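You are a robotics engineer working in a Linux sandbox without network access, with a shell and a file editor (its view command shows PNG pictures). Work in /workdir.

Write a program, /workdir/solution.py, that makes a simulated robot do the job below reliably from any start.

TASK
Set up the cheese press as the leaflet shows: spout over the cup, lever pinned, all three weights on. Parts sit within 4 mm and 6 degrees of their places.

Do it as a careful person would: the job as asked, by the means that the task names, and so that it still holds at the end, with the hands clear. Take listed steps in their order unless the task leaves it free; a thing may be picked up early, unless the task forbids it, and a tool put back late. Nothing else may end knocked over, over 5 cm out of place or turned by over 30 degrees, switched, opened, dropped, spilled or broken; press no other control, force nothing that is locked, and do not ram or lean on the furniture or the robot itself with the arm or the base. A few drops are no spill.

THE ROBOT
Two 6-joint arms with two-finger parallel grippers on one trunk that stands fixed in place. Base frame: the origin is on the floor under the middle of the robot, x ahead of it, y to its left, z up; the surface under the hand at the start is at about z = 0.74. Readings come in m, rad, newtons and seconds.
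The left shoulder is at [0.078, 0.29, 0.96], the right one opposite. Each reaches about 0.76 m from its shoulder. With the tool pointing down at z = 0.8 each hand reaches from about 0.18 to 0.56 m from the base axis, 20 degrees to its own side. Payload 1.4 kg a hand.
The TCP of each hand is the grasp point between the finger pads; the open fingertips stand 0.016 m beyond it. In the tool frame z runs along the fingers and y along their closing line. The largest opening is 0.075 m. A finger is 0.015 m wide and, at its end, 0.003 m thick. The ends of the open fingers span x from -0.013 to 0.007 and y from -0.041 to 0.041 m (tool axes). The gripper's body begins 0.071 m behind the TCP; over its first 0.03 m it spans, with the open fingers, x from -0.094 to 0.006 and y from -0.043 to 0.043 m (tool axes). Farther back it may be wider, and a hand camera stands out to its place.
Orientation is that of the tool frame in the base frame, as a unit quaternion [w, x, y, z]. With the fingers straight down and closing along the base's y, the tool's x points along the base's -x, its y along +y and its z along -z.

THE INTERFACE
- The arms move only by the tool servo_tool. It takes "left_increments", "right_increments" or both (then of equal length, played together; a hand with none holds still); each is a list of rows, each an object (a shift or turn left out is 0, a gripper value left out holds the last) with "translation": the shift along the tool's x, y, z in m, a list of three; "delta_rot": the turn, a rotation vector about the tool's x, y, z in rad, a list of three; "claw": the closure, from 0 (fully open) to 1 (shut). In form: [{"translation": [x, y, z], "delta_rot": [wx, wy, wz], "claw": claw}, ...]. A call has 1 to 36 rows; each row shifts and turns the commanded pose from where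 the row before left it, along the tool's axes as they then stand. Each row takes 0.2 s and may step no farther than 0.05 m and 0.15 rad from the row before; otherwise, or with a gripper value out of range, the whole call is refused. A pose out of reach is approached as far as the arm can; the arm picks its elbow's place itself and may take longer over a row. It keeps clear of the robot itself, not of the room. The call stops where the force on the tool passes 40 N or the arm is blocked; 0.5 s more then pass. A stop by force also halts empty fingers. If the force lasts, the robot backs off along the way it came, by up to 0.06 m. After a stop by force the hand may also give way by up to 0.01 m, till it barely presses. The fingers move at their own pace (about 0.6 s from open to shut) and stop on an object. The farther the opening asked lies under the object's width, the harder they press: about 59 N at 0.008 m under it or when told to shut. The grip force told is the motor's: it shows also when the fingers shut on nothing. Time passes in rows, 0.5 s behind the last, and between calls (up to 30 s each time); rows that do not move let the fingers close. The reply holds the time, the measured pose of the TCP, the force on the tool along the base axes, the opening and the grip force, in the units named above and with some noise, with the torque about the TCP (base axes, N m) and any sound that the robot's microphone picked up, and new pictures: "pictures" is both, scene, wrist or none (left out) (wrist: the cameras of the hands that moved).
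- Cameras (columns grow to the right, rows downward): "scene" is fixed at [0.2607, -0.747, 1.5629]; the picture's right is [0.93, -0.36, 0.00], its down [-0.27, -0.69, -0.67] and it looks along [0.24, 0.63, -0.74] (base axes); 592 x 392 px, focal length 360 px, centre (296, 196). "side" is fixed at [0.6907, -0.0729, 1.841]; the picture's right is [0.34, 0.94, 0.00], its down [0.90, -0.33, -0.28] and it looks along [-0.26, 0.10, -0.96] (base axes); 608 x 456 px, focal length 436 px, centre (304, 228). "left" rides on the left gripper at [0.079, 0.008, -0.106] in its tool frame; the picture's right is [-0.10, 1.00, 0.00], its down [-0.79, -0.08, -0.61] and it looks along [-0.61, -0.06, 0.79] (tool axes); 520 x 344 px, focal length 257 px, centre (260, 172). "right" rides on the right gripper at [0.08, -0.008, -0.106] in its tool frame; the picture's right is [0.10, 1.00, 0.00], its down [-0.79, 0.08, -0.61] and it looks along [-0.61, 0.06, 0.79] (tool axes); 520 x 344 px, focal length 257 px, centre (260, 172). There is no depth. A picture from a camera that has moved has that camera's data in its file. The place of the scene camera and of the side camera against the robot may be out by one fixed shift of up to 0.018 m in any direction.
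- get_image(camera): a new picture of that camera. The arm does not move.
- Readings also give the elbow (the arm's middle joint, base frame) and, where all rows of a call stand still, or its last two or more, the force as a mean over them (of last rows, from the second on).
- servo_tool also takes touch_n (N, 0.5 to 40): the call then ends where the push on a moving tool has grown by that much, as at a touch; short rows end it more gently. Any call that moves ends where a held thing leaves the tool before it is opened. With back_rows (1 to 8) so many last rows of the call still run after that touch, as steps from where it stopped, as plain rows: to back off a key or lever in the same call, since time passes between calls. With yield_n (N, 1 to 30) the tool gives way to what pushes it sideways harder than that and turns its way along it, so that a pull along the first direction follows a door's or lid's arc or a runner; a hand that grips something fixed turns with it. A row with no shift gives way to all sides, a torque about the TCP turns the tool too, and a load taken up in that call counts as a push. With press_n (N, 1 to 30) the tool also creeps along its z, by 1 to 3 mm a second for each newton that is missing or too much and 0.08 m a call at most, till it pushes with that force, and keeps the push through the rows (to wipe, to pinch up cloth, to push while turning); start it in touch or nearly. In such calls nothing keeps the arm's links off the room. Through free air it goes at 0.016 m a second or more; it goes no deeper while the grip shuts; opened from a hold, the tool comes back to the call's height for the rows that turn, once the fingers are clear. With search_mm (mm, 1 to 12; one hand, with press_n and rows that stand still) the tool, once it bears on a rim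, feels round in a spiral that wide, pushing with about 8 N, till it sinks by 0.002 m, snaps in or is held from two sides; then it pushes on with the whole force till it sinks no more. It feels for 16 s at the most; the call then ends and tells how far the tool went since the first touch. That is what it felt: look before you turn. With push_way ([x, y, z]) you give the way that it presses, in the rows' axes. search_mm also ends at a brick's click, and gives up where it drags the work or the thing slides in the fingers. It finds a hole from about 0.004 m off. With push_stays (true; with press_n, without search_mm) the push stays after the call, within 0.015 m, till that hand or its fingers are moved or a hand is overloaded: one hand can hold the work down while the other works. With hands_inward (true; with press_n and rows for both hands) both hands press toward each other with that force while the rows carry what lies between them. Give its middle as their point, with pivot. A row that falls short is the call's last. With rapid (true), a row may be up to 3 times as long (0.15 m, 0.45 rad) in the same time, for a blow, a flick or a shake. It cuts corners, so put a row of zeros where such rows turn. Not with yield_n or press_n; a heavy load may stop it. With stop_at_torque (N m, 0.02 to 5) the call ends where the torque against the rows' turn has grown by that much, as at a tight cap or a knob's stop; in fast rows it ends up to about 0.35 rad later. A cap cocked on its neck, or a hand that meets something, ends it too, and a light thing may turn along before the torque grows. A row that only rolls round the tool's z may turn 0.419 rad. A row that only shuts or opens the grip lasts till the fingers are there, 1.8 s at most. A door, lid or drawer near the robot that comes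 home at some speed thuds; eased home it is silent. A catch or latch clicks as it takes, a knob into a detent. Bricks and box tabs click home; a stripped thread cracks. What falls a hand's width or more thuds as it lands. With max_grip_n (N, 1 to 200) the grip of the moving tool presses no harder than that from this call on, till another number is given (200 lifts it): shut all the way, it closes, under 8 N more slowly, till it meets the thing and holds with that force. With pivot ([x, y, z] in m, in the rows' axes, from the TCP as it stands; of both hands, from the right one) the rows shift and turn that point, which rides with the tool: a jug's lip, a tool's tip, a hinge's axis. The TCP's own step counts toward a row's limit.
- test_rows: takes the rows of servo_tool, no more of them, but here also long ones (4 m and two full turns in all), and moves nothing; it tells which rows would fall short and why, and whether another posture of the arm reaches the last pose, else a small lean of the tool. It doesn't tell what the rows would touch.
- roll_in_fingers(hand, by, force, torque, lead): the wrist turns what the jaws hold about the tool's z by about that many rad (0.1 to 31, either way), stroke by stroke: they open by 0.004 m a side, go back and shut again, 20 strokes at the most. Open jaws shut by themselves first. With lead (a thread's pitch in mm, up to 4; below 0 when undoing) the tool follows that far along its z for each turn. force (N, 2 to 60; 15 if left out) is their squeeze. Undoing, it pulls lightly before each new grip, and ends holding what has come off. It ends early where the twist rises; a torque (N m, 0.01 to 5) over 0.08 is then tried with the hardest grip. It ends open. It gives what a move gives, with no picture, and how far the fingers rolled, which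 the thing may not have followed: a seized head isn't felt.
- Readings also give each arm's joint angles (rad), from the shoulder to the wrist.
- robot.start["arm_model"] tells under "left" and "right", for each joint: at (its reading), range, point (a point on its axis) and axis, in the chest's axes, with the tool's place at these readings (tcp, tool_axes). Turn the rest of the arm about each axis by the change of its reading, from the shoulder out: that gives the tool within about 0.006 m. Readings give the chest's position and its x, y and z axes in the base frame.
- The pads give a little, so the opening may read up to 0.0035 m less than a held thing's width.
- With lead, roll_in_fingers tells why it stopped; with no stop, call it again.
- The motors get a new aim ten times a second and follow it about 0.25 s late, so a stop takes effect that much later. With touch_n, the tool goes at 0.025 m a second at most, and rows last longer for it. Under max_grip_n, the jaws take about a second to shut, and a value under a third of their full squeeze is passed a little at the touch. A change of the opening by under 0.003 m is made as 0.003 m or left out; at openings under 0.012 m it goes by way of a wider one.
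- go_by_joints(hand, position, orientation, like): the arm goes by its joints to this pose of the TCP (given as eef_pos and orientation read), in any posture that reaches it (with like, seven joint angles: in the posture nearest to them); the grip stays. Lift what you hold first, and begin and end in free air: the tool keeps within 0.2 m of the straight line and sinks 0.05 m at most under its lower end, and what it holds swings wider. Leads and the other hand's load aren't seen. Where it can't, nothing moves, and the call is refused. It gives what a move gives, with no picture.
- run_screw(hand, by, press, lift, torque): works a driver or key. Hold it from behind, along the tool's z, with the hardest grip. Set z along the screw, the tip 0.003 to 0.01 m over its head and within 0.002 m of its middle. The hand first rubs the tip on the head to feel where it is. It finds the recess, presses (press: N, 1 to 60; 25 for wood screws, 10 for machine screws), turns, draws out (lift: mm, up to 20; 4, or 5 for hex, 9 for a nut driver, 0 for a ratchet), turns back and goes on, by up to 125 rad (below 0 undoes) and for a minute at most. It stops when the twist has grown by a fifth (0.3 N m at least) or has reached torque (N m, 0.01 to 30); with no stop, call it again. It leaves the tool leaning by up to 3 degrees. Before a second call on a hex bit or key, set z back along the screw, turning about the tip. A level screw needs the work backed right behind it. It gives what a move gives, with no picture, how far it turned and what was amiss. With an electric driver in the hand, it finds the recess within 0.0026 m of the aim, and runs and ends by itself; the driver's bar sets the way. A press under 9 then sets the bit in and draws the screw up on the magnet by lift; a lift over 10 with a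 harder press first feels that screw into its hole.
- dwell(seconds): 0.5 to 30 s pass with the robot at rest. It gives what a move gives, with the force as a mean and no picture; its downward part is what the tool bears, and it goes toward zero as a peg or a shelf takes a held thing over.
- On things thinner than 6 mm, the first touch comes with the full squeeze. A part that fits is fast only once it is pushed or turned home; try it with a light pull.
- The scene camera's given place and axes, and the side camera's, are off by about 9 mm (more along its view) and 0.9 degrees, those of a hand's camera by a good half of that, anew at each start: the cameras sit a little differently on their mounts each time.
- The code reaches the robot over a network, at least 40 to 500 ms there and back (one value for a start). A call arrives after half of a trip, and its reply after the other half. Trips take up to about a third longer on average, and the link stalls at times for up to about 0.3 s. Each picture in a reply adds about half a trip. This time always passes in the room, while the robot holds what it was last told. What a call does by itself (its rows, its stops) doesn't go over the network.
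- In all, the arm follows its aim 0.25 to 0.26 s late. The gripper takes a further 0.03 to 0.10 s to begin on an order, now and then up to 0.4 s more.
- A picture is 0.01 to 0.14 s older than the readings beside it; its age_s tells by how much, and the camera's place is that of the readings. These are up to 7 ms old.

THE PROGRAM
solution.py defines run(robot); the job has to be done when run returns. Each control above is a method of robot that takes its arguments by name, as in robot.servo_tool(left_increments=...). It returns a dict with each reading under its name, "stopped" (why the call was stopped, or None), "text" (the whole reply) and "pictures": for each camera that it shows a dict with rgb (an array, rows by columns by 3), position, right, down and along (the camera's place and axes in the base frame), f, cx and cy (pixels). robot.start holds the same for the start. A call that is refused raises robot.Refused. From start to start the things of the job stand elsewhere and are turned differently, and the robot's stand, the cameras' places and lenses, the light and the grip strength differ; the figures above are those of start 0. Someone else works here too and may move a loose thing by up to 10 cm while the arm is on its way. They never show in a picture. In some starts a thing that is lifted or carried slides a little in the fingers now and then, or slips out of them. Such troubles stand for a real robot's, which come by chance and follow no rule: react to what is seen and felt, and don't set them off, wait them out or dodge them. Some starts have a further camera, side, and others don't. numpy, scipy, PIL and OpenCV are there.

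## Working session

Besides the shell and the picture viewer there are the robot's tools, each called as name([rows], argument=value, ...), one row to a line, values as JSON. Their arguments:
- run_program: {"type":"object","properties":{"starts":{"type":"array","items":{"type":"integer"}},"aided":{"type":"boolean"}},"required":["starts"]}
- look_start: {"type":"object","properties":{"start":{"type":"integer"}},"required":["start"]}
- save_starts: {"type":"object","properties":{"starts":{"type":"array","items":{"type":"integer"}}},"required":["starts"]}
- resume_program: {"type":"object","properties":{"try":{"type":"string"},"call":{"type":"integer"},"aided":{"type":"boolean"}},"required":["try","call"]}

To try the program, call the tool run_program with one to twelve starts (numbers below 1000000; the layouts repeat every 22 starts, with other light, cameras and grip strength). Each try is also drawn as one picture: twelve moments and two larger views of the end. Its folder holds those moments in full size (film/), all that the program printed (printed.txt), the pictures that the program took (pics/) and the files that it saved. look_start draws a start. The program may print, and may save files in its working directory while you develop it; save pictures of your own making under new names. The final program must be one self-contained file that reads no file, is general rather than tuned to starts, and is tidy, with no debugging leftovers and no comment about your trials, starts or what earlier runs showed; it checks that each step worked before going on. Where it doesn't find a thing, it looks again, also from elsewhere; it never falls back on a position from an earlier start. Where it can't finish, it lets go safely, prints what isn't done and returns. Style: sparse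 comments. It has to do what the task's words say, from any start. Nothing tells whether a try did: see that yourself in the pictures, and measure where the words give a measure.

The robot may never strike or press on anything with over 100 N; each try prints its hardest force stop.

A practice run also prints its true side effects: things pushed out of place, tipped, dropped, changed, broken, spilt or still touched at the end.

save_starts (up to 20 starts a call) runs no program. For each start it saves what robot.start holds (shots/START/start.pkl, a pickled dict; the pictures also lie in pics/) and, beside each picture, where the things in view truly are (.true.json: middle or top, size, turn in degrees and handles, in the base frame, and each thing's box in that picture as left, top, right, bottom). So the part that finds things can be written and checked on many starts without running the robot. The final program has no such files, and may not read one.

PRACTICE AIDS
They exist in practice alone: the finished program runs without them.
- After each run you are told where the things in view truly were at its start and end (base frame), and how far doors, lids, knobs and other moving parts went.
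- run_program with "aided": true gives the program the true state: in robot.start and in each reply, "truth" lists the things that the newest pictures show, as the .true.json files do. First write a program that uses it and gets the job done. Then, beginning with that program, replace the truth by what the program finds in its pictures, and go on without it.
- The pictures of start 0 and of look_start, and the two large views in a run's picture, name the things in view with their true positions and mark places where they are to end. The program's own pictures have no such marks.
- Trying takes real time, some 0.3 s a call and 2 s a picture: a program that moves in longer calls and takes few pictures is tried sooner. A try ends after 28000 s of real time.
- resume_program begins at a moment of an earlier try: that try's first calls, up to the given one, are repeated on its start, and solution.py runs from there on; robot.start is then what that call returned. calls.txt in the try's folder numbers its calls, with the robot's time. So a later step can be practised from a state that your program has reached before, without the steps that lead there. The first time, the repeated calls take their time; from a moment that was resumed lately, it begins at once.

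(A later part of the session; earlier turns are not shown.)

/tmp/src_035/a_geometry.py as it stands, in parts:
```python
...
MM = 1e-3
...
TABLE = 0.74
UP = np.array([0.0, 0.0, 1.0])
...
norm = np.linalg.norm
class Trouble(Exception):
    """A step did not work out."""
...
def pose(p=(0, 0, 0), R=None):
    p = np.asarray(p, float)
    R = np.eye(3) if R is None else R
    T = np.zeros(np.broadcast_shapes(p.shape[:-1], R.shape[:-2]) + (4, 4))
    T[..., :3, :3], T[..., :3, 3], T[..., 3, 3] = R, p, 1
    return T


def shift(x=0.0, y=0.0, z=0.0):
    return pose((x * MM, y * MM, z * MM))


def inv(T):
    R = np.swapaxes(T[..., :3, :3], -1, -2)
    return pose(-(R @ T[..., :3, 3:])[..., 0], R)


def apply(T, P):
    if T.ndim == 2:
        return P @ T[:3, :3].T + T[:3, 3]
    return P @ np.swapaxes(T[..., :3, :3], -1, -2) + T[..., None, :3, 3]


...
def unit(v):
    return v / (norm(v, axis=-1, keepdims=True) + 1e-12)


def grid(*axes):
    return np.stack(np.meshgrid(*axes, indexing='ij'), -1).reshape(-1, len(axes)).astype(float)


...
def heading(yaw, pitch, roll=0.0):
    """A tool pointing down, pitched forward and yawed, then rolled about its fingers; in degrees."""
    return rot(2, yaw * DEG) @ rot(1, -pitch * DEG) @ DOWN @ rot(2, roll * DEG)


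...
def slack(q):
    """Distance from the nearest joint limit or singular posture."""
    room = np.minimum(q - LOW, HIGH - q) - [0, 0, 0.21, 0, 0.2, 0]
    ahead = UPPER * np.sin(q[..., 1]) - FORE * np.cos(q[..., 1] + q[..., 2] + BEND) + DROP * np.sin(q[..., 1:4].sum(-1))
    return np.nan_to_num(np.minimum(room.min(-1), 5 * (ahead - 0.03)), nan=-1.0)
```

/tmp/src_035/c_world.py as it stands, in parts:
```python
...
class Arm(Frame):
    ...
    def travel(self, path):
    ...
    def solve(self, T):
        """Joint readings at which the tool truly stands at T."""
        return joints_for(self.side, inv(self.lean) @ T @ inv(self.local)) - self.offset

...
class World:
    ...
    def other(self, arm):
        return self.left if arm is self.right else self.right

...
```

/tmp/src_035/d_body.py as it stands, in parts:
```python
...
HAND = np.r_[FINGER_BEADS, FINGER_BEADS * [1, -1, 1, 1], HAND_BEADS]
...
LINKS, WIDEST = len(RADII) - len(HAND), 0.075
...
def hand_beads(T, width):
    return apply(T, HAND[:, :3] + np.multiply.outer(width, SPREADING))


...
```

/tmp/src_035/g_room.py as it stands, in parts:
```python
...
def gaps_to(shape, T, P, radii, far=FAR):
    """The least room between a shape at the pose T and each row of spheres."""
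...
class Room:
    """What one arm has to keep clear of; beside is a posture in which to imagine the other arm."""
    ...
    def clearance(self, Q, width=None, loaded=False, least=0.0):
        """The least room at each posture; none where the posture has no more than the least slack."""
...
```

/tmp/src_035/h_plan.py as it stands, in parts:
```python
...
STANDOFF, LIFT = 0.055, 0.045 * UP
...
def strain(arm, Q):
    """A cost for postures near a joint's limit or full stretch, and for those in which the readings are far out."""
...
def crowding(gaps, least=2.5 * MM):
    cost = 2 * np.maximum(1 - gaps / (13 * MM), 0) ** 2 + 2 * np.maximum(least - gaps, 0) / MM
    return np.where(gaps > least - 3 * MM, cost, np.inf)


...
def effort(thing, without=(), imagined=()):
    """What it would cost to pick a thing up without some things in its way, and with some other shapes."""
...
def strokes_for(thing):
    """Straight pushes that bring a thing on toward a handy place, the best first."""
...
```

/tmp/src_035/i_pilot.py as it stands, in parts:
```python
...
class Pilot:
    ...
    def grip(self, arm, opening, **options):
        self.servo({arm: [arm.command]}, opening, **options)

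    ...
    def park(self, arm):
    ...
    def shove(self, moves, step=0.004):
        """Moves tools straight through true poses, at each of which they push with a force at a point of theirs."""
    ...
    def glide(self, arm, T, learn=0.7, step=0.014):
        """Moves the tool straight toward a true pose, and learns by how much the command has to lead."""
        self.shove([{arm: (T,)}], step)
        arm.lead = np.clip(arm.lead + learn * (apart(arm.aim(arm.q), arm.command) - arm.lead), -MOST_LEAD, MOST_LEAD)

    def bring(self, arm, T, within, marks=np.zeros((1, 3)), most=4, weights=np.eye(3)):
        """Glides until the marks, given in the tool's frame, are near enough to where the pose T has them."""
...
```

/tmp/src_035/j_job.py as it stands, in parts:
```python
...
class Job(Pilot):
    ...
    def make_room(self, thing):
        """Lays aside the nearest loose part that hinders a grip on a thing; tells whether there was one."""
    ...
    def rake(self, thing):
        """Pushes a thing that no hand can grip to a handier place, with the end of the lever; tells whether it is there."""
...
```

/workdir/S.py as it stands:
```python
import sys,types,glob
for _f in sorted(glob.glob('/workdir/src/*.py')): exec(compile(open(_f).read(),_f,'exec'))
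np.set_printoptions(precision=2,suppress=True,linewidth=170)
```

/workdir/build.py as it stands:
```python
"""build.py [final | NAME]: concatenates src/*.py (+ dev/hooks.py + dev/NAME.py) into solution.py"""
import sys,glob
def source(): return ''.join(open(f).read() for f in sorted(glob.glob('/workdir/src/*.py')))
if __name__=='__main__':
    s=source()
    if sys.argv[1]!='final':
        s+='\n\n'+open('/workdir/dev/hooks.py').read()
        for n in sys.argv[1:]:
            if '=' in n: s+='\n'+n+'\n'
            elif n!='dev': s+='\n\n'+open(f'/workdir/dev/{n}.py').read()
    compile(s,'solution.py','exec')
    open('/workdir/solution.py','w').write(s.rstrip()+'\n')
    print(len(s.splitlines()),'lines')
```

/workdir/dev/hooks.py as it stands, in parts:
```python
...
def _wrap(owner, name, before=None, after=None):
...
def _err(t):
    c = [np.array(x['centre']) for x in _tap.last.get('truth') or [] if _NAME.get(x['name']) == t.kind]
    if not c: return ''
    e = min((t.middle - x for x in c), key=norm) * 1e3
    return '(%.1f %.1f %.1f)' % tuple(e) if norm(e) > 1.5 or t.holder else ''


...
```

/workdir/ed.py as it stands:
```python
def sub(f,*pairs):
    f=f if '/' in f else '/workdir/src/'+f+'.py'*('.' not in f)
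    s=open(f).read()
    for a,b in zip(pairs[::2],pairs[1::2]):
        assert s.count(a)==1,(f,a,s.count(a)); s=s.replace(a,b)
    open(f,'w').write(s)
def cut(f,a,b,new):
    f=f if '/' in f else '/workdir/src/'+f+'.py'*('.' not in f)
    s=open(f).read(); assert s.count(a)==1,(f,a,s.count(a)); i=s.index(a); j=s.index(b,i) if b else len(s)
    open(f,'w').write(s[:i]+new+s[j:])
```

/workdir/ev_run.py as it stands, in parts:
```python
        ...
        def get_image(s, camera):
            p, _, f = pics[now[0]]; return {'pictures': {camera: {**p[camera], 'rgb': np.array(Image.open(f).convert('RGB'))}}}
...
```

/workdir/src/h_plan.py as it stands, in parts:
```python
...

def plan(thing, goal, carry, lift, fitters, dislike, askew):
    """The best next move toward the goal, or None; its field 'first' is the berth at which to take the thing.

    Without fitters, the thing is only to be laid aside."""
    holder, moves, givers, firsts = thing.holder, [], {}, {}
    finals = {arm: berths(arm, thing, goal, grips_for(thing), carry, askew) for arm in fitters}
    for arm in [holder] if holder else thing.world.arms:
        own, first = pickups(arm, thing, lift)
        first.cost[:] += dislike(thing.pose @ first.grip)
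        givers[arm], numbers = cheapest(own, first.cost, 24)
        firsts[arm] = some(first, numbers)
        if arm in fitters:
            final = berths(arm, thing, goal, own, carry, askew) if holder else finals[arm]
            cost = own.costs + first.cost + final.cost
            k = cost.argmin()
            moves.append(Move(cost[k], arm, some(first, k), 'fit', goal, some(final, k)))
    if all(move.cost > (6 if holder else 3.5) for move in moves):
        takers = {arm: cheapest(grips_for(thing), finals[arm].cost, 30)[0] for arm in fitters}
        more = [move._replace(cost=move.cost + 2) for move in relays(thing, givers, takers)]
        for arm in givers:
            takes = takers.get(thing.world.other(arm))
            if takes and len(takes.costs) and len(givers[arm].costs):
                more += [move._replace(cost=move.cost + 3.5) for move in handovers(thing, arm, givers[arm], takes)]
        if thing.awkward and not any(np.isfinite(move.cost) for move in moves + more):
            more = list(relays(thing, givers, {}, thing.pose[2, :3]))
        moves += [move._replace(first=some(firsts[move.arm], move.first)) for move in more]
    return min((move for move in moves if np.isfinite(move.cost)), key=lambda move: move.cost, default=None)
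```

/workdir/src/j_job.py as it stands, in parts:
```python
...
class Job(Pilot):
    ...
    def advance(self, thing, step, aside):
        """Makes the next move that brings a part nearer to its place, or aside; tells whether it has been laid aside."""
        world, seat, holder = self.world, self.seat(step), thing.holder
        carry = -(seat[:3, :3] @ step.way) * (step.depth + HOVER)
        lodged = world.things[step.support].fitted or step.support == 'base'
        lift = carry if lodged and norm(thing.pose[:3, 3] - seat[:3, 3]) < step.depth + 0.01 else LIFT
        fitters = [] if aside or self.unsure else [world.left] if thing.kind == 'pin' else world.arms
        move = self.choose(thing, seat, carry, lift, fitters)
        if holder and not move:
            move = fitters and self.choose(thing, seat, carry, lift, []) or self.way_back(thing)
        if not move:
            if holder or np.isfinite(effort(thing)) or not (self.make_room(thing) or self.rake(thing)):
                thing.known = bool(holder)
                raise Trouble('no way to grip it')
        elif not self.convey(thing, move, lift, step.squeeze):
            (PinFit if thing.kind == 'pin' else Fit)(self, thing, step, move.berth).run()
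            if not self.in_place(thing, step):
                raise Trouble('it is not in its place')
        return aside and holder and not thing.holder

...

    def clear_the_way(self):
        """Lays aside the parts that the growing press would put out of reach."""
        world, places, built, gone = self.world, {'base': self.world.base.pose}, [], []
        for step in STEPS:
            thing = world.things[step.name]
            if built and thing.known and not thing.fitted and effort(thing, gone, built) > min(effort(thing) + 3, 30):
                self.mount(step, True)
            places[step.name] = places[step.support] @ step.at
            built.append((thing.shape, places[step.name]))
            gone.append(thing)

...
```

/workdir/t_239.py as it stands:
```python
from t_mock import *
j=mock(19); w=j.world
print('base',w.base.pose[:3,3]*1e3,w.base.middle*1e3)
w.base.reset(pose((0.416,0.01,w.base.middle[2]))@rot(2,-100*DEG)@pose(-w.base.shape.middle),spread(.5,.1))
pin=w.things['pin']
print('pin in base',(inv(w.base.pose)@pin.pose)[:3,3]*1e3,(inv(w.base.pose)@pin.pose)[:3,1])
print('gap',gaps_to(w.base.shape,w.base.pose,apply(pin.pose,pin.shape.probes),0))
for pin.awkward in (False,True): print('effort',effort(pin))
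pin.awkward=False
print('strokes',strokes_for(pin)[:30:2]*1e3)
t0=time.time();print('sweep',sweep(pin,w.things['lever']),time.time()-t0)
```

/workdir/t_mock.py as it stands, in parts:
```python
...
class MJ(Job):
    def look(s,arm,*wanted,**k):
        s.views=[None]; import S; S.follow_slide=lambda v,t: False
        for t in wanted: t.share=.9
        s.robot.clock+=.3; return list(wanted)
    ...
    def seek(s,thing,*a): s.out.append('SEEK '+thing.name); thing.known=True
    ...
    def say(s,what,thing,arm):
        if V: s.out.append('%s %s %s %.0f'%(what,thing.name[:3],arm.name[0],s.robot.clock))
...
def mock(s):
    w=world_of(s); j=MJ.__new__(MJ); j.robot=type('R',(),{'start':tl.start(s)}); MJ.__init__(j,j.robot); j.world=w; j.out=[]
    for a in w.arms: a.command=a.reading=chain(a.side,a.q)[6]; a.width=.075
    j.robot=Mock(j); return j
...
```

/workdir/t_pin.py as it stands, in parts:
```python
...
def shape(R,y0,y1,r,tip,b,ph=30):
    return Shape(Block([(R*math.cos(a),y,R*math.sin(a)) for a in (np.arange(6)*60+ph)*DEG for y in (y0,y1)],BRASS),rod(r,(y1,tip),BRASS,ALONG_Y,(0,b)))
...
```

```bash
cd /workdir && export OMP_NUM_THREADS=1 OPENBLAS_NUM_THREADS=1 && python - <<'E'
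from ed import *
sub('h_plan','''def plan(thing, goal,''','''def drag_for(thing):
    """An arm, a pose of its shut fingers on top of a low thing and a stroke that draws it along; None if there is none."""
    P, back, options = apply(thing.pose, thing.shape.probes), pose(-STANDOFF * Z), []
    top = P[P[:, 2] > P[:, 2].max() - MM].mean(0)
    tools = heading(*grid(np.arange(0, 360, 20), (15, 30, 45), np.arange(0, 360, 30)).T)
    tips = [B[B[:, 2] < B[:, 2].min() + MM].mean(0) for B in hand_beads(tools, 0.0) - np.outer(HAND[:, 3], UP)]
    for way, arm in itertools.product(unit(strokes_for(thing)[:9:3]) if top[2] < TABLE + 0.04 else (), thing.world.arms):
        T, stroke = pose(top - 3.5 * MM * way - tips) @ tools, 0.04 * way
        Q = arm.solve(np.array([T @ back, T, pose(stroke) @ T, pose(stroke) @ T @ back]))
        gaps = Room(arm, [thing], thing.world.other(arm).home).clearance(Q, np.c_[[WIDEST, 0, 0, WIDEST]])
        cost = strain(arm, Q).max(0) + crowding(gaps).sum(0)
        options += [(cost.min(), arm, T[cost.argmin()], stroke)] * int(np.isfinite(cost.min()))
    return min(options, key=lambda option: option[0])[1:] if options else None


def plan(thing, goal,''')
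sub('j_job','not (self.make_room(thing) or self.rake(thing)):','not (self.make_room(thing) or self.rake(thing) or self.drag(thing)):',
'''    def clear_the_way(self):''','''    def drag(self, thing):
        """Draws a low thing out of a tight spot, under the shut fingertips; tells whether there was a way to."""
        found, before, back = drag_for(thing), thing.middle, pose(-STANDOFF * Z)
        if not found:
            return False
        arm, T, stroke = found
        self.park(self.world.other(arm))
        self.travel(arm, arm.solve(T @ back), WIDEST)
        if thing not in self.look(arm, thing, self.world.base) or norm(thing.middle - before) > 7 * MM:
            raise Trouble('it has moved')
        T = pose(thing.middle - before) @ T
        self.grip(arm, 0)
        with suppress(Trouble):
            for above, within in ((15, 2 * MM), (5, MM)):
                self.bring(arm, shift(z=above) @ T, within)
            self.shove([{arm: (pose(part * stroke) @ T, -push * UP, 0.015 * Z)} for part, push in ((0, 0), (0, 3), (1, 3))])
        thing.known = False
        self.glide(arm, shift(z=8) @ arm.tool @ back, 0)
        self.grip(arm, WIDEST)
        self.seek(thing, before)
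        if norm(thing.middle - before) < 2 * MM:
            raise Trouble('it does not budge')
        return True

    def clear_the_way(self):''')
E
awk 'length>128' src/*.py | head; awk '{ if (length>m) m=length } END {print m}' dev/final_035.txt
cat >> t_239.py <<'E'
t0=time.time(); f=drag_for(pin); print(time.time()-t0)
arm,T,st=f; print(arm.name,st*1e3,(inv(w.base.pose)@T)[:3],'pin-frame',apply(inv(pin.pose)@T,np.array([0,0,.0145]))*1e3, arm.solve(T), Room(arm,[pin]).clearance(arm.solve(T)[None],0.)*1e3)
p0=pin.local
for d in (4,8,12,16,20):
    pin.local=pose(d*MM*unit(st))@p0
    e=[]
    for pin.awkward in (False,True): e.append(effort(pin))
    print(d,e)
E
python t_239.py 2>&1 | tail -14
```

```text
127
 [ 33.81  72.5    0.  ]
 [ 36.25  16.9    0.  ]
 [ 45.89  65.53   0.  ]
 [ 20.71  77.27   0.  ]]
sweep None 3.0639073848724365
0.7668373584747314
left [16.9  36.25  0.  ] [[ 0.06 -0.97  0.25 -0.15]
 [-0.9   0.06  0.43 -0.03]
 [-0.43 -0.25 -0.87  0.04]] pin-frame [ -4.21 -25.01  13.83] [0.26 0.58 2.03 0.06 1.36 0.14] [5.18]
4 [np.float64(inf), np.float64(inf)]
8 [np.float64(inf), np.float64(inf)]
12 [np.float64(inf), np.float64(inf)]
16 [np.float64(inf), np.float64(inf)]
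20 [np.float64(inf), np.float64(5.4648952293628)]
```

```bash
cd /workdir && cat >> dev/hooks.py <<'E'
_wrap(Job, 'drag', lambda j, t: '  DRAG %s %s' % (t.name, t.middle * 1e3), lambda r, j, t: '  DRAGGED %s %s %s' % (r, t.middle * 1e3, _err(t)))
E
python build.py dev UPTO=1
```

```text
3007 lines
```

run_program(starts=[239], aided=true)

```text
start 239: the program ran to its end; ended at 174 s after 66 calls; force stops 0; side effects: none; picture: runs/036_start239/film.png
truly, at the start (base frame, m): cheese press base middle [0.444, -0.04, 0.844], turned -90.0 degrees; whey cup middle [0.274, 0.053, 0.757], turned -58.0 degrees; drip pan middle [0.334, 0.294, 0.75], turned 171.0 degrees; curd mold middle [0.526, 0.334, 0.77], turned 116.0 degrees; follower middle [0.244, -0.105, 0.757], turned -151.0 degrees; guide post middle [0.529, -0.219, 0.831], turned -45.0 degrees; cross bar middle [0.371, -0.397, 0.749], turned -89.0 degrees; plunger middle [0.583, -0.368, 0.78], turned -39.0 degrees; press lever middle [0.426, -0.362, 0.75], turned -90.0 degrees; pivot pin middle [0.426, 0.152, 0.749], turned 95.0 degrees; weight spindle middle [0.642, -0.529, 0.78], turned 103.0 degrees; iron weight middle [0.284, -0.244, 0.748], turned -97.0 degrees; iron weight middle [0.338, -0.58, 0.748], turned 120.0 degrees; iron weight middle [0.28, -0.355, 0.748], turned 92.0 degrees
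truly, at the end (base frame, m): cheese press base middle [0.475, -0.002, 0.844], turned -89.0 degrees; whey cup middle [0.394, -0.001, 0.763], turned -125.0 degrees; drip pan middle [0.334, 0.294, 0.75], turned 171.0 degrees; curd mold middle [0.526, 0.334, 0.77], turned 116.0 degrees; follower middle [0.244, -0.105, 0.757], turned -151.0 degrees; guide post middle [0.529, -0.219, 0.831], turned -45.0 degrees; cross bar middle [0.371, -0.397, 0.749], turned -89.0 degrees; plunger middle [0.583, -0.368, 0.78], turned -39.0 degrees; press lever middle [0.426, -0.362, 0.75], turned -90.0 degrees; pivot pin middle [0.426, 0.152, 0.749], turned 95.0 degrees; weight spindle middle [0.642, -0.529, 0.78], turned 103.0 degrees; iron weight middle [0.284, -0.244, 0.748], turned -97.0 degrees; iron weight middle [0.338, -0.58, 0.748], turned 120.0 degrees; iron weight middle [0.28, -0.355, 0.748], turned 92.0 degrees; leaflet middle [0.743, -0.025, 0.873], turned -104.0 degrees
```

```bash
cd /workdir && grep -v "look \|glide\|travel" runs/036_start239/log.txt | tail -40; sed -n 36,56p runs/035_start239/calls.txt | tr '\n' ';'; cat > dev/fresh.py <<'E'
_hooked = run


def run(robot):
    start = dict(robot.start)
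    start['pictures'] = {c: robot.get_image(camera=c)['pictures'][c] for c in ('left', 'right')}
    start['clock'] = 0
    class R:
        Refused = robot.Refused
        def __getattr__(s, n): return getattr(robot, n)
    R.start = start
    _hooked(R())
E
python build.py dev fresh UPTO=1
```

```text
   3    9.5   find base True [474.2  -3.4 844. ] tilt 0 (-0.8 -1.4 0.0) 0.81 
  11   33.8   calibrated right dq [ 0.   0.5  0.3 -0.9 -0.3  0.4] t [-2.2  1.1  1.3] base (0.0 3.0 0.0) 
  32   90.2   calibrated left dq [0.2 0.2 0.2 2.9 2.3 2.8] t [ 6.2 -6.3 -3.5] base (-3.0 -1.7 0.0) 
  43  120.6   find leaflet True [720.8 -19.9 873.3] tilt 0  0.86 
  43  120.6   find bar True [ 370.7 -398.3  749. ] tilt 0  0.82 
  43  120.6   find mold True [520.7 334.2 769.4] tilt 0 (-5.3 0.2 -0.6) 0.76 
  43  120.6   find pan True [327.6 292.8 749.5] tilt 0 (-6.4 -1.2 -0.5) 0.56 
  43  120.6   find follower True [ 243.4 -103.8  756.6] tilt 0  0.71 
  43  120.6   find lever True [ 425.3 -363.9  750. ] tilt 0 (-0.7 -1.9 0.0) 0.85 
  43  120.6   find rack True [ 530.9 -364.3  752.5] tilt 0  0.78 
  43  120.6   find post True [ 528. -217.  831.] tilt 0 (-1.0 2.0 0.0) 0.75 
  43  120.6   find cup True [271.7  51.  756.9] tilt 0 (-2.3 -2.0 -0.1) 0.54 
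  43  120.6   find weight 1 True [ 282.7 -246.2  747.5] tilt 0 (-1.3 -2.2 -0.5) 0.94 
  43  120.6   find weight 2 True [ 279.6 -356.6  747.5] tilt 0 (-0.4 -1.6 -0.5) 0.91 
  43  120.6   find weight 3 True [ 338.  -582.4  747.5] tilt 0 (-0.0 -2.4 -0.5) 0.88 
  43  120.6   find plunger True [ 582.5 -367.8  780. ] tilt 0  0.66 
  43  120.6   find spindle True [ 642.8 -527.6  780. ] tilt 0 (0.8 1.4 -0.0) 0.73 
  43  120.6   find pin False [0. 0. 0.] tilt 0  0.00 [2.8s]
  43  120.6   find pin True [421.8 150.1 749. ] tilt 0 (-4.2 -1.9 -0.0) 0.52 
  43  120.6 STEP cup
  43  120.6   plan cup: fit cost 0.8 right (0.271 0.049 0.769) pitch 15 
  43  120.6   TAKE cup right
  50  150.7     grip right 0.0 -> 52.4 mm 14 N 
  52  152.9   CHECKED 0.55 
  52  152.9   plan cup: fit cost 1.1 right (0.269 0.049 0.811) pitch 15 
  52  152.9   FIT cup right
  56  160.2   REGAIN cup False 
  58  164.0     slide True gap 2.0 off [ 0.4 -0.6  0.  -1.4 -0.2 -5.2] F [0.4 0.1 0. ] 
  59  165.3       shove F [array([0.7, 0.6, 1.9])] 
  60  166.7       press (1.5,) gap -1.2 off [ 0.5 -0.4 -0.  -0.1 -1.2  1.5] F [-0.4 -1.8  0.6] 
  62  167.9     enter True gap -1.0 off [ 2.2  1.2 -0.   1.5  1.8  0.9] F [-0.8 -1.2 -1. ] 
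  64  171.1     grip right 75.0 -> 75.0 mm 0 N 
  66  173.1   misfit cup 1.7 mm 0.9 0.0 deg 
  66  173.1   misfit cup 1.7 mm 0.9 0.0 deg 
  66  173.1   misfit cup 1.7 mm 0.9 0.0 deg 
  66  173.1 DONE cup
  66  173.1 END cpu 22 mem 304
36 97.4 s get_image;37 100.8 s servo_tool;38 101.1 s get_image;39 104.5 s servo_tool;40 104.8 s get_image;41 110.8 s servo_tool;42 111.1 s get_image;43 114.4 s servo_tool;44 149.8 s servo_tool;45 150.1 s get_image;46 163.1 s servo_tool;47 167.2 s servo_tool;48 167.5 s get_image;49 176.3 s servo_tool;50 176.6 s get_image;51 185.9 s servo_tool;52 186.2 s get_image;53 194.2 s servo_tool;54 197.4 s servo_tool;55 197.7 s get_image;56 203.9 s servo_tool;3021 lines
```

resume_program(try="035_start239", call=22, aided=true)

```text
start 239: the program ran to its end; ended at 277 s after 87 calls; force stops 0; side effects: none; picture: runs/037_start239/film.png
truly, at the start (base frame, m): cheese press base middle [0.444, -0.04, 0.844], turned -90.0 degrees; whey cup middle [0.274, 0.053, 0.757], turned -58.0 degrees; drip pan middle [0.334, 0.294, 0.75], turned 171.0 degrees; curd mold middle [0.526, 0.334, 0.77], turned 116.0 degrees; follower middle [0.244, -0.105, 0.757], turned -151.0 degrees; guide post middle [0.529, -0.219, 0.831], turned -45.0 degrees; cross bar middle [0.371, -0.397, 0.749], turned -89.0 degrees; plunger middle [0.583, -0.368, 0.78], turned -39.0 degrees; press lever middle [0.426, -0.362, 0.75], turned -90.0 degrees; pivot pin middle [0.426, 0.152, 0.749], turned 95.0 degrees; weight spindle middle [0.642, -0.529, 0.78], turned 103.0 degrees; iron weight middle [0.284, -0.244, 0.748], turned -97.0 degrees; iron weight middle [0.338, -0.58, 0.748], turned 120.0 degrees; iron weight middle [0.28, -0.355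, 0.748], turned 92.0 degrees
truly, at the end (base frame, m): cheese press base middle [0.409, -0.012, 0.844], turned -90.0 degrees; whey cup middle [0.329, -0.013, 0.763], turned 11.0 degrees; drip pan middle [0.334, 0.294, 0.75], turned 171.0 degrees; curd mold middle [0.526, 0.334, 0.77], turned 116.0 degrees; follower middle [0.244, -0.105, 0.757], turned -151.0 degrees; guide post middle [0.529, -0.219, 0.831], turned -45.0 degrees; cross bar middle [0.371, -0.397, 0.749], turned -89.0 degrees; plunger middle [0.583, -0.368, 0.78], turned -39.0 degrees; press lever middle [0.426, -0.362, 0.75], turned -90.0 degrees; pivot pin middle [0.446, 0.199, 0.749], turned 80.0 degrees; weight spindle middle [0.642, -0.529, 0.78], turned 103.0 degrees; iron weight middle [0.284, -0.244, 0.748], turned -97.0 degrees; iron weight middle [0.338, -0.58, 0.748], turned 120.0 degrees; iron weight middle [0.28, -0.355, 0.748], turned 92.0 degrees; leaflet middle [0.743, -0.025, 0.873], turned -104.0 degrees
```

```bash
cd /workdir && grep -v "find " runs/037_start239/log.txt | tail -70
```

```text
  35  167.1     travel left (0.248 0.513 0.985) pitch 3 
  36  167.1     look l  
  37  171.6     travel left (0.491 0.297 0.993) pitch 12 
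  38  171.6     look l  
  39  175.1     travel left (0.371 0.145 0.995) pitch 17 
  40  175.1     look l bas:83(1.0 3.0 0.1) 
  41  181.2     travel left (0.451 -0.037 1.005) pitch 33 
  42  181.2     look l bas:85(0.9 3.0 0.1) 
  43  187.7     travel left (0.287 0.436 1.029) pitch 7 
  43  187.7   SEEK spindle
  44  207.5     travel left (0.552 0.449 1.000) pitch 21 
  45  207.5     look l mol:92(0.0 4.9 -0.6) pan:58(-1.0 4.0 -0.5) 
  45  207.5 STEP pin(aside)
  45  207.5   plan pin: relay cost 8.9 left (0.417 0.155 0.758) pitch 0 
  45  207.5   TAKE pin left
  46  217.6     travel left (0.417 0.157 0.813) pitch 0 
  47  217.6     look l bas:68(1.1 3.5 -0.0) mol:71(0.6 5.1 -0.5) pan:77(-0.4 3.7 -0.4) pin:61(0.4 3.8 -0.0) 
  48  219.9       glide l off [ 0.2 -1.5  0.5  0.5 -0.1  1.6] lead [ 0.6  0.3 -0.2] F [-1.5  0.   0.1] 
  49  219.9     look l bas:66(1.2 3.5 0.0) mol:79(0.7 5.1 -0.5) pan:70(-0.4 3.5 -0.4) pin:54(0.3 3.9 -0.0) 
  50  221.9       glide l off [ 1.  -1.7  1.1 -2.1  1.5 -3.3] lead [-0.6  0.4 -1. ] F [0.  0.4 1. ] 
  51  223.1       glide l off [-2.1 -0.3 -2.4 -0.3  2.4 -4. ] lead [0.5 0.6 0.1] F [-2.2  0.1 -0.2] 
  52  224.3       glide l off [ 0.   0.8  0.8 -0.2  2.6 -1.2] lead [ 0.3 -0.4 -0.4] F [-0.8 -0.8 -0.3] 
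  53  225.7     grip left 0.0 -> 6.7 mm 50 N 
  54  227.7       glide l off [ 0.1  0.4 -1.7  1.7  4.4 -0.3] lead [ 0.2 -0.7  0.5] F [-0.3  0.  -1.3] 
  55  227.7     look l bas:71(1.1 3.4 0.1) lea:65 mol:87(0.6 5.3 -0.5) pan:72(-0.5 3.4 -0.5) pin:68(0.9 3.4 -0.2) 
  55  227.7   plan pin: relay cost 2.0 left (0.416 0.155 0.802) pitch 0 
  55  227.7   PUT_DOWN pin left
  56  230.9     travel left (0.436 0.205 0.793) pitch 0 
  57  230.9     look l bas:69(1.0 3.5 0.0) lea:96 mol:91(0.6 5.3 -0.5) pan:87(-0.6 3.4 -0.5) pin:76(0.4 3.9 -0.4) 
  58  233.1       glide l off [-1.3  0.9 -0.5 -2.7  3.7 -2.8] lead [ 0.9 -0.6  1. ] F [-0.4 -0.9 -0.5] 
  59  234.9       glide l off [-0.5  0.5  4.9 -2.5  3.8  4.4] lead [ 0.9 -0.6  1. ] F [-2.4  0.5  2.8] 
  60  236.1       glide l off [-0.  -0.   0.6 -0.1 -0.2  0.3] lead [ 0.9 -0.6  1. ] F [ 0.4 -0.2  1.2] 
  61  237.4     grip left 38.7 -> 38.9 mm 0 N 
  62  239.4       glide l off [ 0.1 -0.3  1.5  1.4  3.7 -0.6] lead [ 0.6 -0.7 -0. ] F [-1.   0.2 -0.8] 
  63  239.4     look l bas:68(0.9 3.6 0.1) lea:76 mol:88(0.6 5.3 -0.5) pan:92(-0.7 3.4 -0.4) pin:69(-0.6 4.0 -0.1) 
  63  239.4 DONE pin
  63  239.4 STEP cup
  63  239.4   plan cup: fit cost 0.6 left (0.272 0.057 0.768) pitch 15 
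  63  239.4   TAKE cup left
  64  247.3     travel left (0.267 0.071 0.822) pitch 15 
  65  247.3     look l bas:75(0.2 3.2 -0.0) fol:71(-0.2 2.0 -0.4) cup:59(-0.2 2.8 -0.1) 
  66  249.6       glide l off [-0.6 -0.4  0.3  3.1  2.6 -1.8] lead [0.8 0.5 0.4] F [0.  0.5 0.4] 
  67  249.6     look l bas:69(0.2 3.2 -0.1) fol:77(-0.2 2.1 -0.4) cup:59(-0.3 2.7 -0.1) 
  68  251.6       glide l off [-0.1  0.5 -0.3  0.5  2.8 -1.1] lead [0.7 0.1 0.6] F [0.3 1.3 0.9] 
  69  254.4     grip left 0.0 -> 52.4 mm 14 N 
  70  256.4       glide l off [-0.6  0.1  0.7  1.2  2.  -3.9] lead [ 0.4 -0.3  0.2] F [-0.3  0.2 -0.9] 
  71  256.4     look l bas:69(0.2 3.2 -0.1) fol:73(-0.3 2.1 -0.4) cup:61(0.2 1.9 -0.6) 
  71  256.4   plan cup: fit cost 1.0 left (0.272 0.060 0.812) pitch 15 
  71  256.4   FIT cup left
  72  262.3     travel left (0.322 -0.008 0.797) pitch 14 
  73  262.3     look l bas:80(0.4 2.5 -0.0) fol:82(0.1 1.7 -0.3) lev:89(0.9 2.0 -0.1) rac:72 pos:85(0.3 3.9 -0.1) cup:63(2.6 2.3 -1.2) 
  74  264.1       glide l off [-0.9 -1.   0.8 -3.6  3.3  2. ] lead [ 0.7  0.1 -0.1] F [ 0.2  0.5 -0.3] 
  75  264.1     look l bas:77(0.6 2.3 -0.0) fol:77(0.3 1.5 -0.3) lev:89(1.0 2.1 -0.1) rac:71 pos:81(0.2 4.1 -0.2) cup:63(2.1 2.1 -0.9) 
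  76  265.9       glide l off [ 0.7 -0.3 -0.2 -2.1 -3.9 -1.3] lead [ 0.   0.1 -0. ] F [ 0.1 -0.5  0.4] 
  77  267.3       glide l off [-0.9  1.9 -0.9  6.5  5.8 -0.2] lead [ 0.7 -0.6  0.4] F [-1.2  0.7 -0.5] 
  77  267.3     slide True gap 1.1 off [-0.9  1.9  0.   6.5  5.8 -0.2] F [-1.2  0.7 -0.5] 
  78  268.7       shove F [array([-2.2,  1.6,  2.8])] 
  79  269.9       press (1.5,) gap -0.6 off [ 0.2 -0.  -0.  -1.6 -0.2  1.8] F [-2.   3.2  0.6] 
  80  271.3       glide l off [ 0.5 -0.4  0.4 -2.3 -1.7  0.4] lead [ 0.7  0.1 -0.1] F [ 0.6 -0.7 -0.9] 
  81  271.3     look l bas:72(0.8 2.1 -0.0) fol:72 lev:88(1.2 2.0 -0.1) rac:66 pos:83(0.1 4.3 -0.2) cup:62(2.0 2.3 -1.3) 
  81  271.3     enter True gap -0.7 off [ 0.9  0.1  0.  -3.5  7.5  3.4] F [ 0.6 -0.7 -0.9] 
  82  273.1       glide l off [ 0.8 -0.9  1.1 -0.8 -1.9  0.1] lead [ 0.7  0.1 -0.1] F [ 0.   0.8 -1. ] 
  83  274.5     grip left 75.0 -> 74.8 mm 0 N 
  84  276.5       glide l off [-0.8  0.6  0.1  0.8 -0.6 -1.8] lead [ 0.7 -0.8 -0.2] F [-0.1  0.  -1.5] 
  85  276.5     look l bas:81(0.7 2.2 -0.0) lea:89 fol:81 lev:90(1.2 2.0 -0.1) pos:76(0.3 4.0 -0.2) cup:65(-0.8 1.8 0.2) 
  85  276.5   misfit cup 1.8 mm 1.4 0.0 deg 
  85  276.5   misfit cup 1.8 mm 1.4 0.0 deg 
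  85  276.5   misfit cup 1.8 mm 1.4 0.0 deg 
  85  276.5 DONE cup
  85  276.5 END cpu 28 mem 300
```

View /workdir/runs/037_start239/film.png

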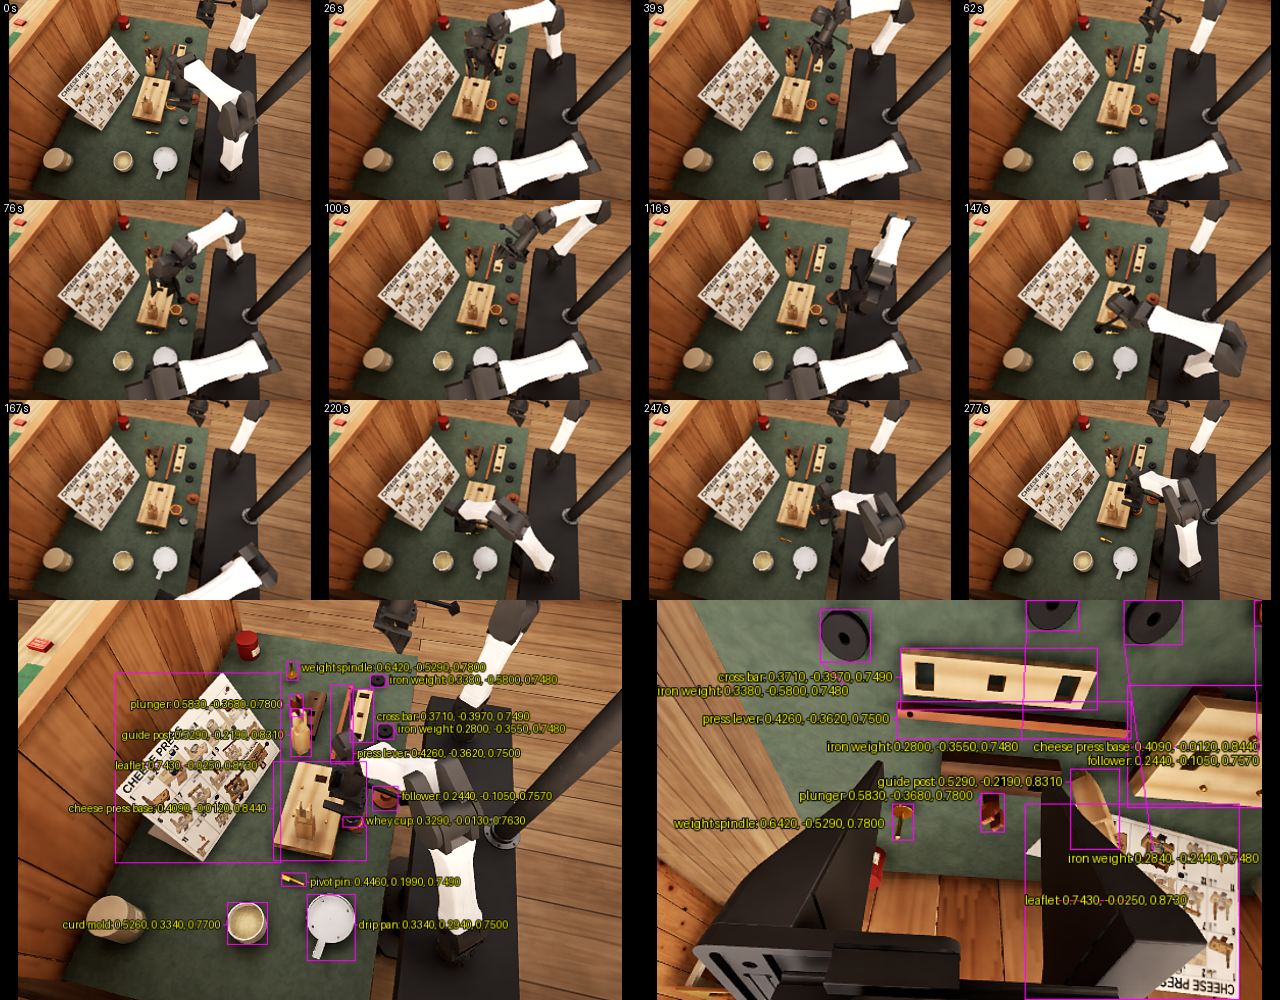

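```bash
cd /workdir && export OMP_NUM_THREADS=1 OPENBLAS_NUM_THREADS=1 && cat > dev/wedge.py <<'E'
_clear0 = Job.clear_the_way


def _wedge(job):
    w = job.world; pin, arm = w.things['pin'], w.left
    R = np.c_[(0, -1, 0), (-0.866, 0, -0.5), (0.5, 0, -0.866)]
    for _ in range(3):
        x, y, _z = apply(inv(w.base.pose) @ pin.pose, pin.shape.centre)
        say('WEDGE', x * 1e3, y * 1e3, gaps_to(w.base.shape, w.base.pose, apply(pin.pose, pin.shape.probes), 0) * 1e3)
        if x > -0.151: break
        at = lambda x, z: w.base.pose @ pose((x, y, z), R) @ shift(z=-14.5)
        job.park(w.right)
        job.travel(arm, arm.solve(at(x - 0.03, 0.06)), WIDEST)
        job.look(arm, pin, w.base)
        job.grip(arm, 0)
        job.bring(arm, at(x - 0.028, 0.007), 1.5 * MM)
        job.glide(arm, at(-0.157, 0.007), 0.3, 0.003)
        job.glide(arm, at(-0.19, 0.07), 0)
        job.grip(arm, WIDEST)
        pin.known = False
        job.seek(pin, apply(w.base.pose, np.array([-0.146, y, 0.01])))
    _clear0(job)


Job.clear_the_way = _wedge
E
cat > t_w.py <<'E'
from t_mock import *
R = np.c_[(0, -1, 0), (-0.866, 0, -0.5), (0.5, 0, -0.866)]
print(np.linalg.det(R))
for L in range(22):
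    j=mock(L); w=j.world; pin=w.things['pin']
    x,y,_=apply(inv(w.base.pose) @ pin.pose, pin.shape.centre)
    at = lambda x, z: w.base.pose @ pose((x, y, z), R) @ shift(z=-14.5)
    print(L,round(x*1e3),round(y*1e3),(inv(w.base.pose)@pin.pose)[:2,1],slack(w.left.solve(at(-.157,.007))).round(2))
E
python t_w.py; python build.py dev wedge UPTO=1
```

```text
0.999956
0 35 -241 [-0.12  0.99] 0.41
1 -307 -24 [-0.45  0.89] 0.35
2 -139 -240 [0.93 0.37] 0.81
3 -69 -142 [0.29 0.96] 0.78
4 -380 -64 [-0.59 -0.81] 0.77
5 -88 -275 [-1.   -0.09] 0.23
6 -62 -215 [ 0.19 -0.98] 0.79
7 3 -226 [0.09 1.  ] 0.72
8 -242 34 [0.95 0.31] 0.21
9 -209 51 [-0.99  0.12] 0.53
10 75 -217 [-0.28 -0.96] 0.76
11 -215 -38 [ 0.98 -0.17] 0.67
12 18 -274 [-0.87  0.48] 0.83
13 23 -201 [ 0.16 -0.99] 0.82
14 36 -213 [-1.    0.02] 0.7
15 -146 -187 [-0.37 -0.93] 0.82
16 -136 -121 [-0.09  1.  ] -0.04
17 -162 -214 [-0.33  0.95] 0.63
18 24 -246 [-1.   -0.09] 0.78
19 -193 -36 [ 0.09 -1.  ] 0.82
20 42 -254 [-0.84  0.54] 0.62
21 178 -171 [0.24 0.97] 0.81
3034 lines
```

run_program(starts=[217,195], aided=true)

```text
start 217: the program ran to its end; ended at 259 s after 114 calls; force stops 0; side effects: none; picture: runs/038_start217/film.png
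truly, at the start (base frame, m): cheese press base middle [0.444, -0.04, 0.844], turned -90.0 degrees; whey cup middle [0.274, 0.053, 0.757], turned -58.0 degrees; drip pan middle [0.334, 0.294, 0.75], turned 171.0 degrees; curd mold middle [0.526, 0.334, 0.77], turned 116.0 degrees; follower middle [0.244, -0.105, 0.757], turned -151.0 degrees; guide post middle [0.529, -0.219, 0.831], turned -45.0 degrees; cross bar middle [0.371, -0.397, 0.749], turned -89.0 degrees; plunger middle [0.583, -0.368, 0.78], turned -39.0 degrees; press lever middle [0.426, -0.362, 0.75], turned -90.0 degrees; pivot pin middle [0.426, 0.152, 0.749], turned 95.0 degrees; weight spindle middle [0.642, -0.529, 0.78], turned 103.0 degrees; iron weight middle [0.284, -0.244, 0.748], turned -97.0 degrees; iron weight middle [0.338, -0.58, 0.748], turned 120.0 degrees; iron weight middle [0.28, -0.355, 0.748], turned 92.0 degrees
truly, at the end (base frame, m): cheese press base middle [0.444, -0.04, 0.844], turned -90.0 degrees; whey cup middle [0.361, -0.039, 0.763], turned -2.0 degrees; drip pan middle [0.334, 0.294, 0.75], turned 171.0 degrees; curd mold middle [0.526, 0.334, 0.77], turned 116.0 degrees; follower middle [0.244, -0.105, 0.757], turned -151.0 degrees; guide post middle [0.529, -0.219, 0.831], turned -45.0 degrees; cross bar middle [0.371, -0.397, 0.749], turned -89.0 degrees; plunger middle [0.583, -0.368, 0.78], turned -39.0 degrees; press lever middle [0.426, -0.362, 0.75], turned -90.0 degrees; pivot pin middle [0.33, 0.433, 0.749], turned 120.0 degrees; weight spindle middle [0.642, -0.529, 0.78], turned 103.0 degrees; iron weight middle [0.284, -0.244, 0.748], turned -97.0 degrees; iron weight middle [0.338, -0.58, 0.748], turned 120.0 degrees; iron weight middle [0.28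, -0.355, 0.748], turned 92.0 degrees; leaflet middle [0.743, -0.025, 0.873], turned -104.0 degrees

start 195: the program ran to its end; ended at 266 s after 105 calls; force stops 0; side effects: none; picture: runs/038_start195/film.png
truly, at the start (base frame, m): cheese press base middle [0.444, -0.04, 0.844], turned -90.0 degrees; whey cup middle [0.274, 0.053, 0.757], turned -58.0 degrees; drip pan middle [0.334, 0.294, 0.75], turned 171.0 degrees; curd mold middle [0.526, 0.334, 0.77], turned 116.0 degrees; follower middle [0.244, -0.105, 0.757], turned -151.0 degrees; guide post middle [0.529, -0.219, 0.831], turned -45.0 degrees; cross bar middle [0.371, -0.397, 0.749], turned -89.0 degrees; plunger middle [0.583, -0.368, 0.78], turned -39.0 degrees; press lever middle [0.426, -0.362, 0.75], turned -90.0 degrees; pivot pin middle [0.426, 0.152, 0.749], turned 95.0 degrees; weight spindle middle [0.642, -0.529, 0.78], turned 103.0 degrees; iron weight middle [0.284, -0.244, 0.748], turned -97.0 degrees; iron weight middle [0.338, -0.58, 0.748], turned 120.0 degrees; iron weight middle [0.28, -0.355, 0.748], turned 92.0 degrees
truly, at the end (base frame, m): cheese press base middle [0.444, -0.04, 0.844], turned -90.0 degrees; whey cup middle [0.361, -0.041, 0.763], turned -127.0 degrees; drip pan middle [0.334, 0.294, 0.75], turned 171.0 degrees; curd mold middle [0.526, 0.334, 0.77], turned 116.0 degrees; follower middle [0.244, -0.105, 0.757], turned -151.0 degrees; guide post middle [0.529, -0.219, 0.831], turned -45.0 degrees; cross bar middle [0.371, -0.397, 0.749], turned -89.0 degrees; plunger middle [0.583, -0.368, 0.78], turned -39.0 degrees; press lever middle [0.426, -0.362, 0.75], turned -90.0 degrees; pivot pin middle [0.417, 0.117, 0.749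], turned 95.0 degrees; weight spindle middle [0.642, -0.529, 0.78], turned 103.0 degrees; iron weight middle [0.284, -0.244, 0.748], turned -97.0 degrees; iron weight middle [0.338, -0.58, 0.748], turned 120.0 degrees; iron weight middle [0.28, -0.355, 0.748], turned 92.0 degrees; leaflet middle [0.743, -0.025, 0.873], turned -104.0 degrees
```

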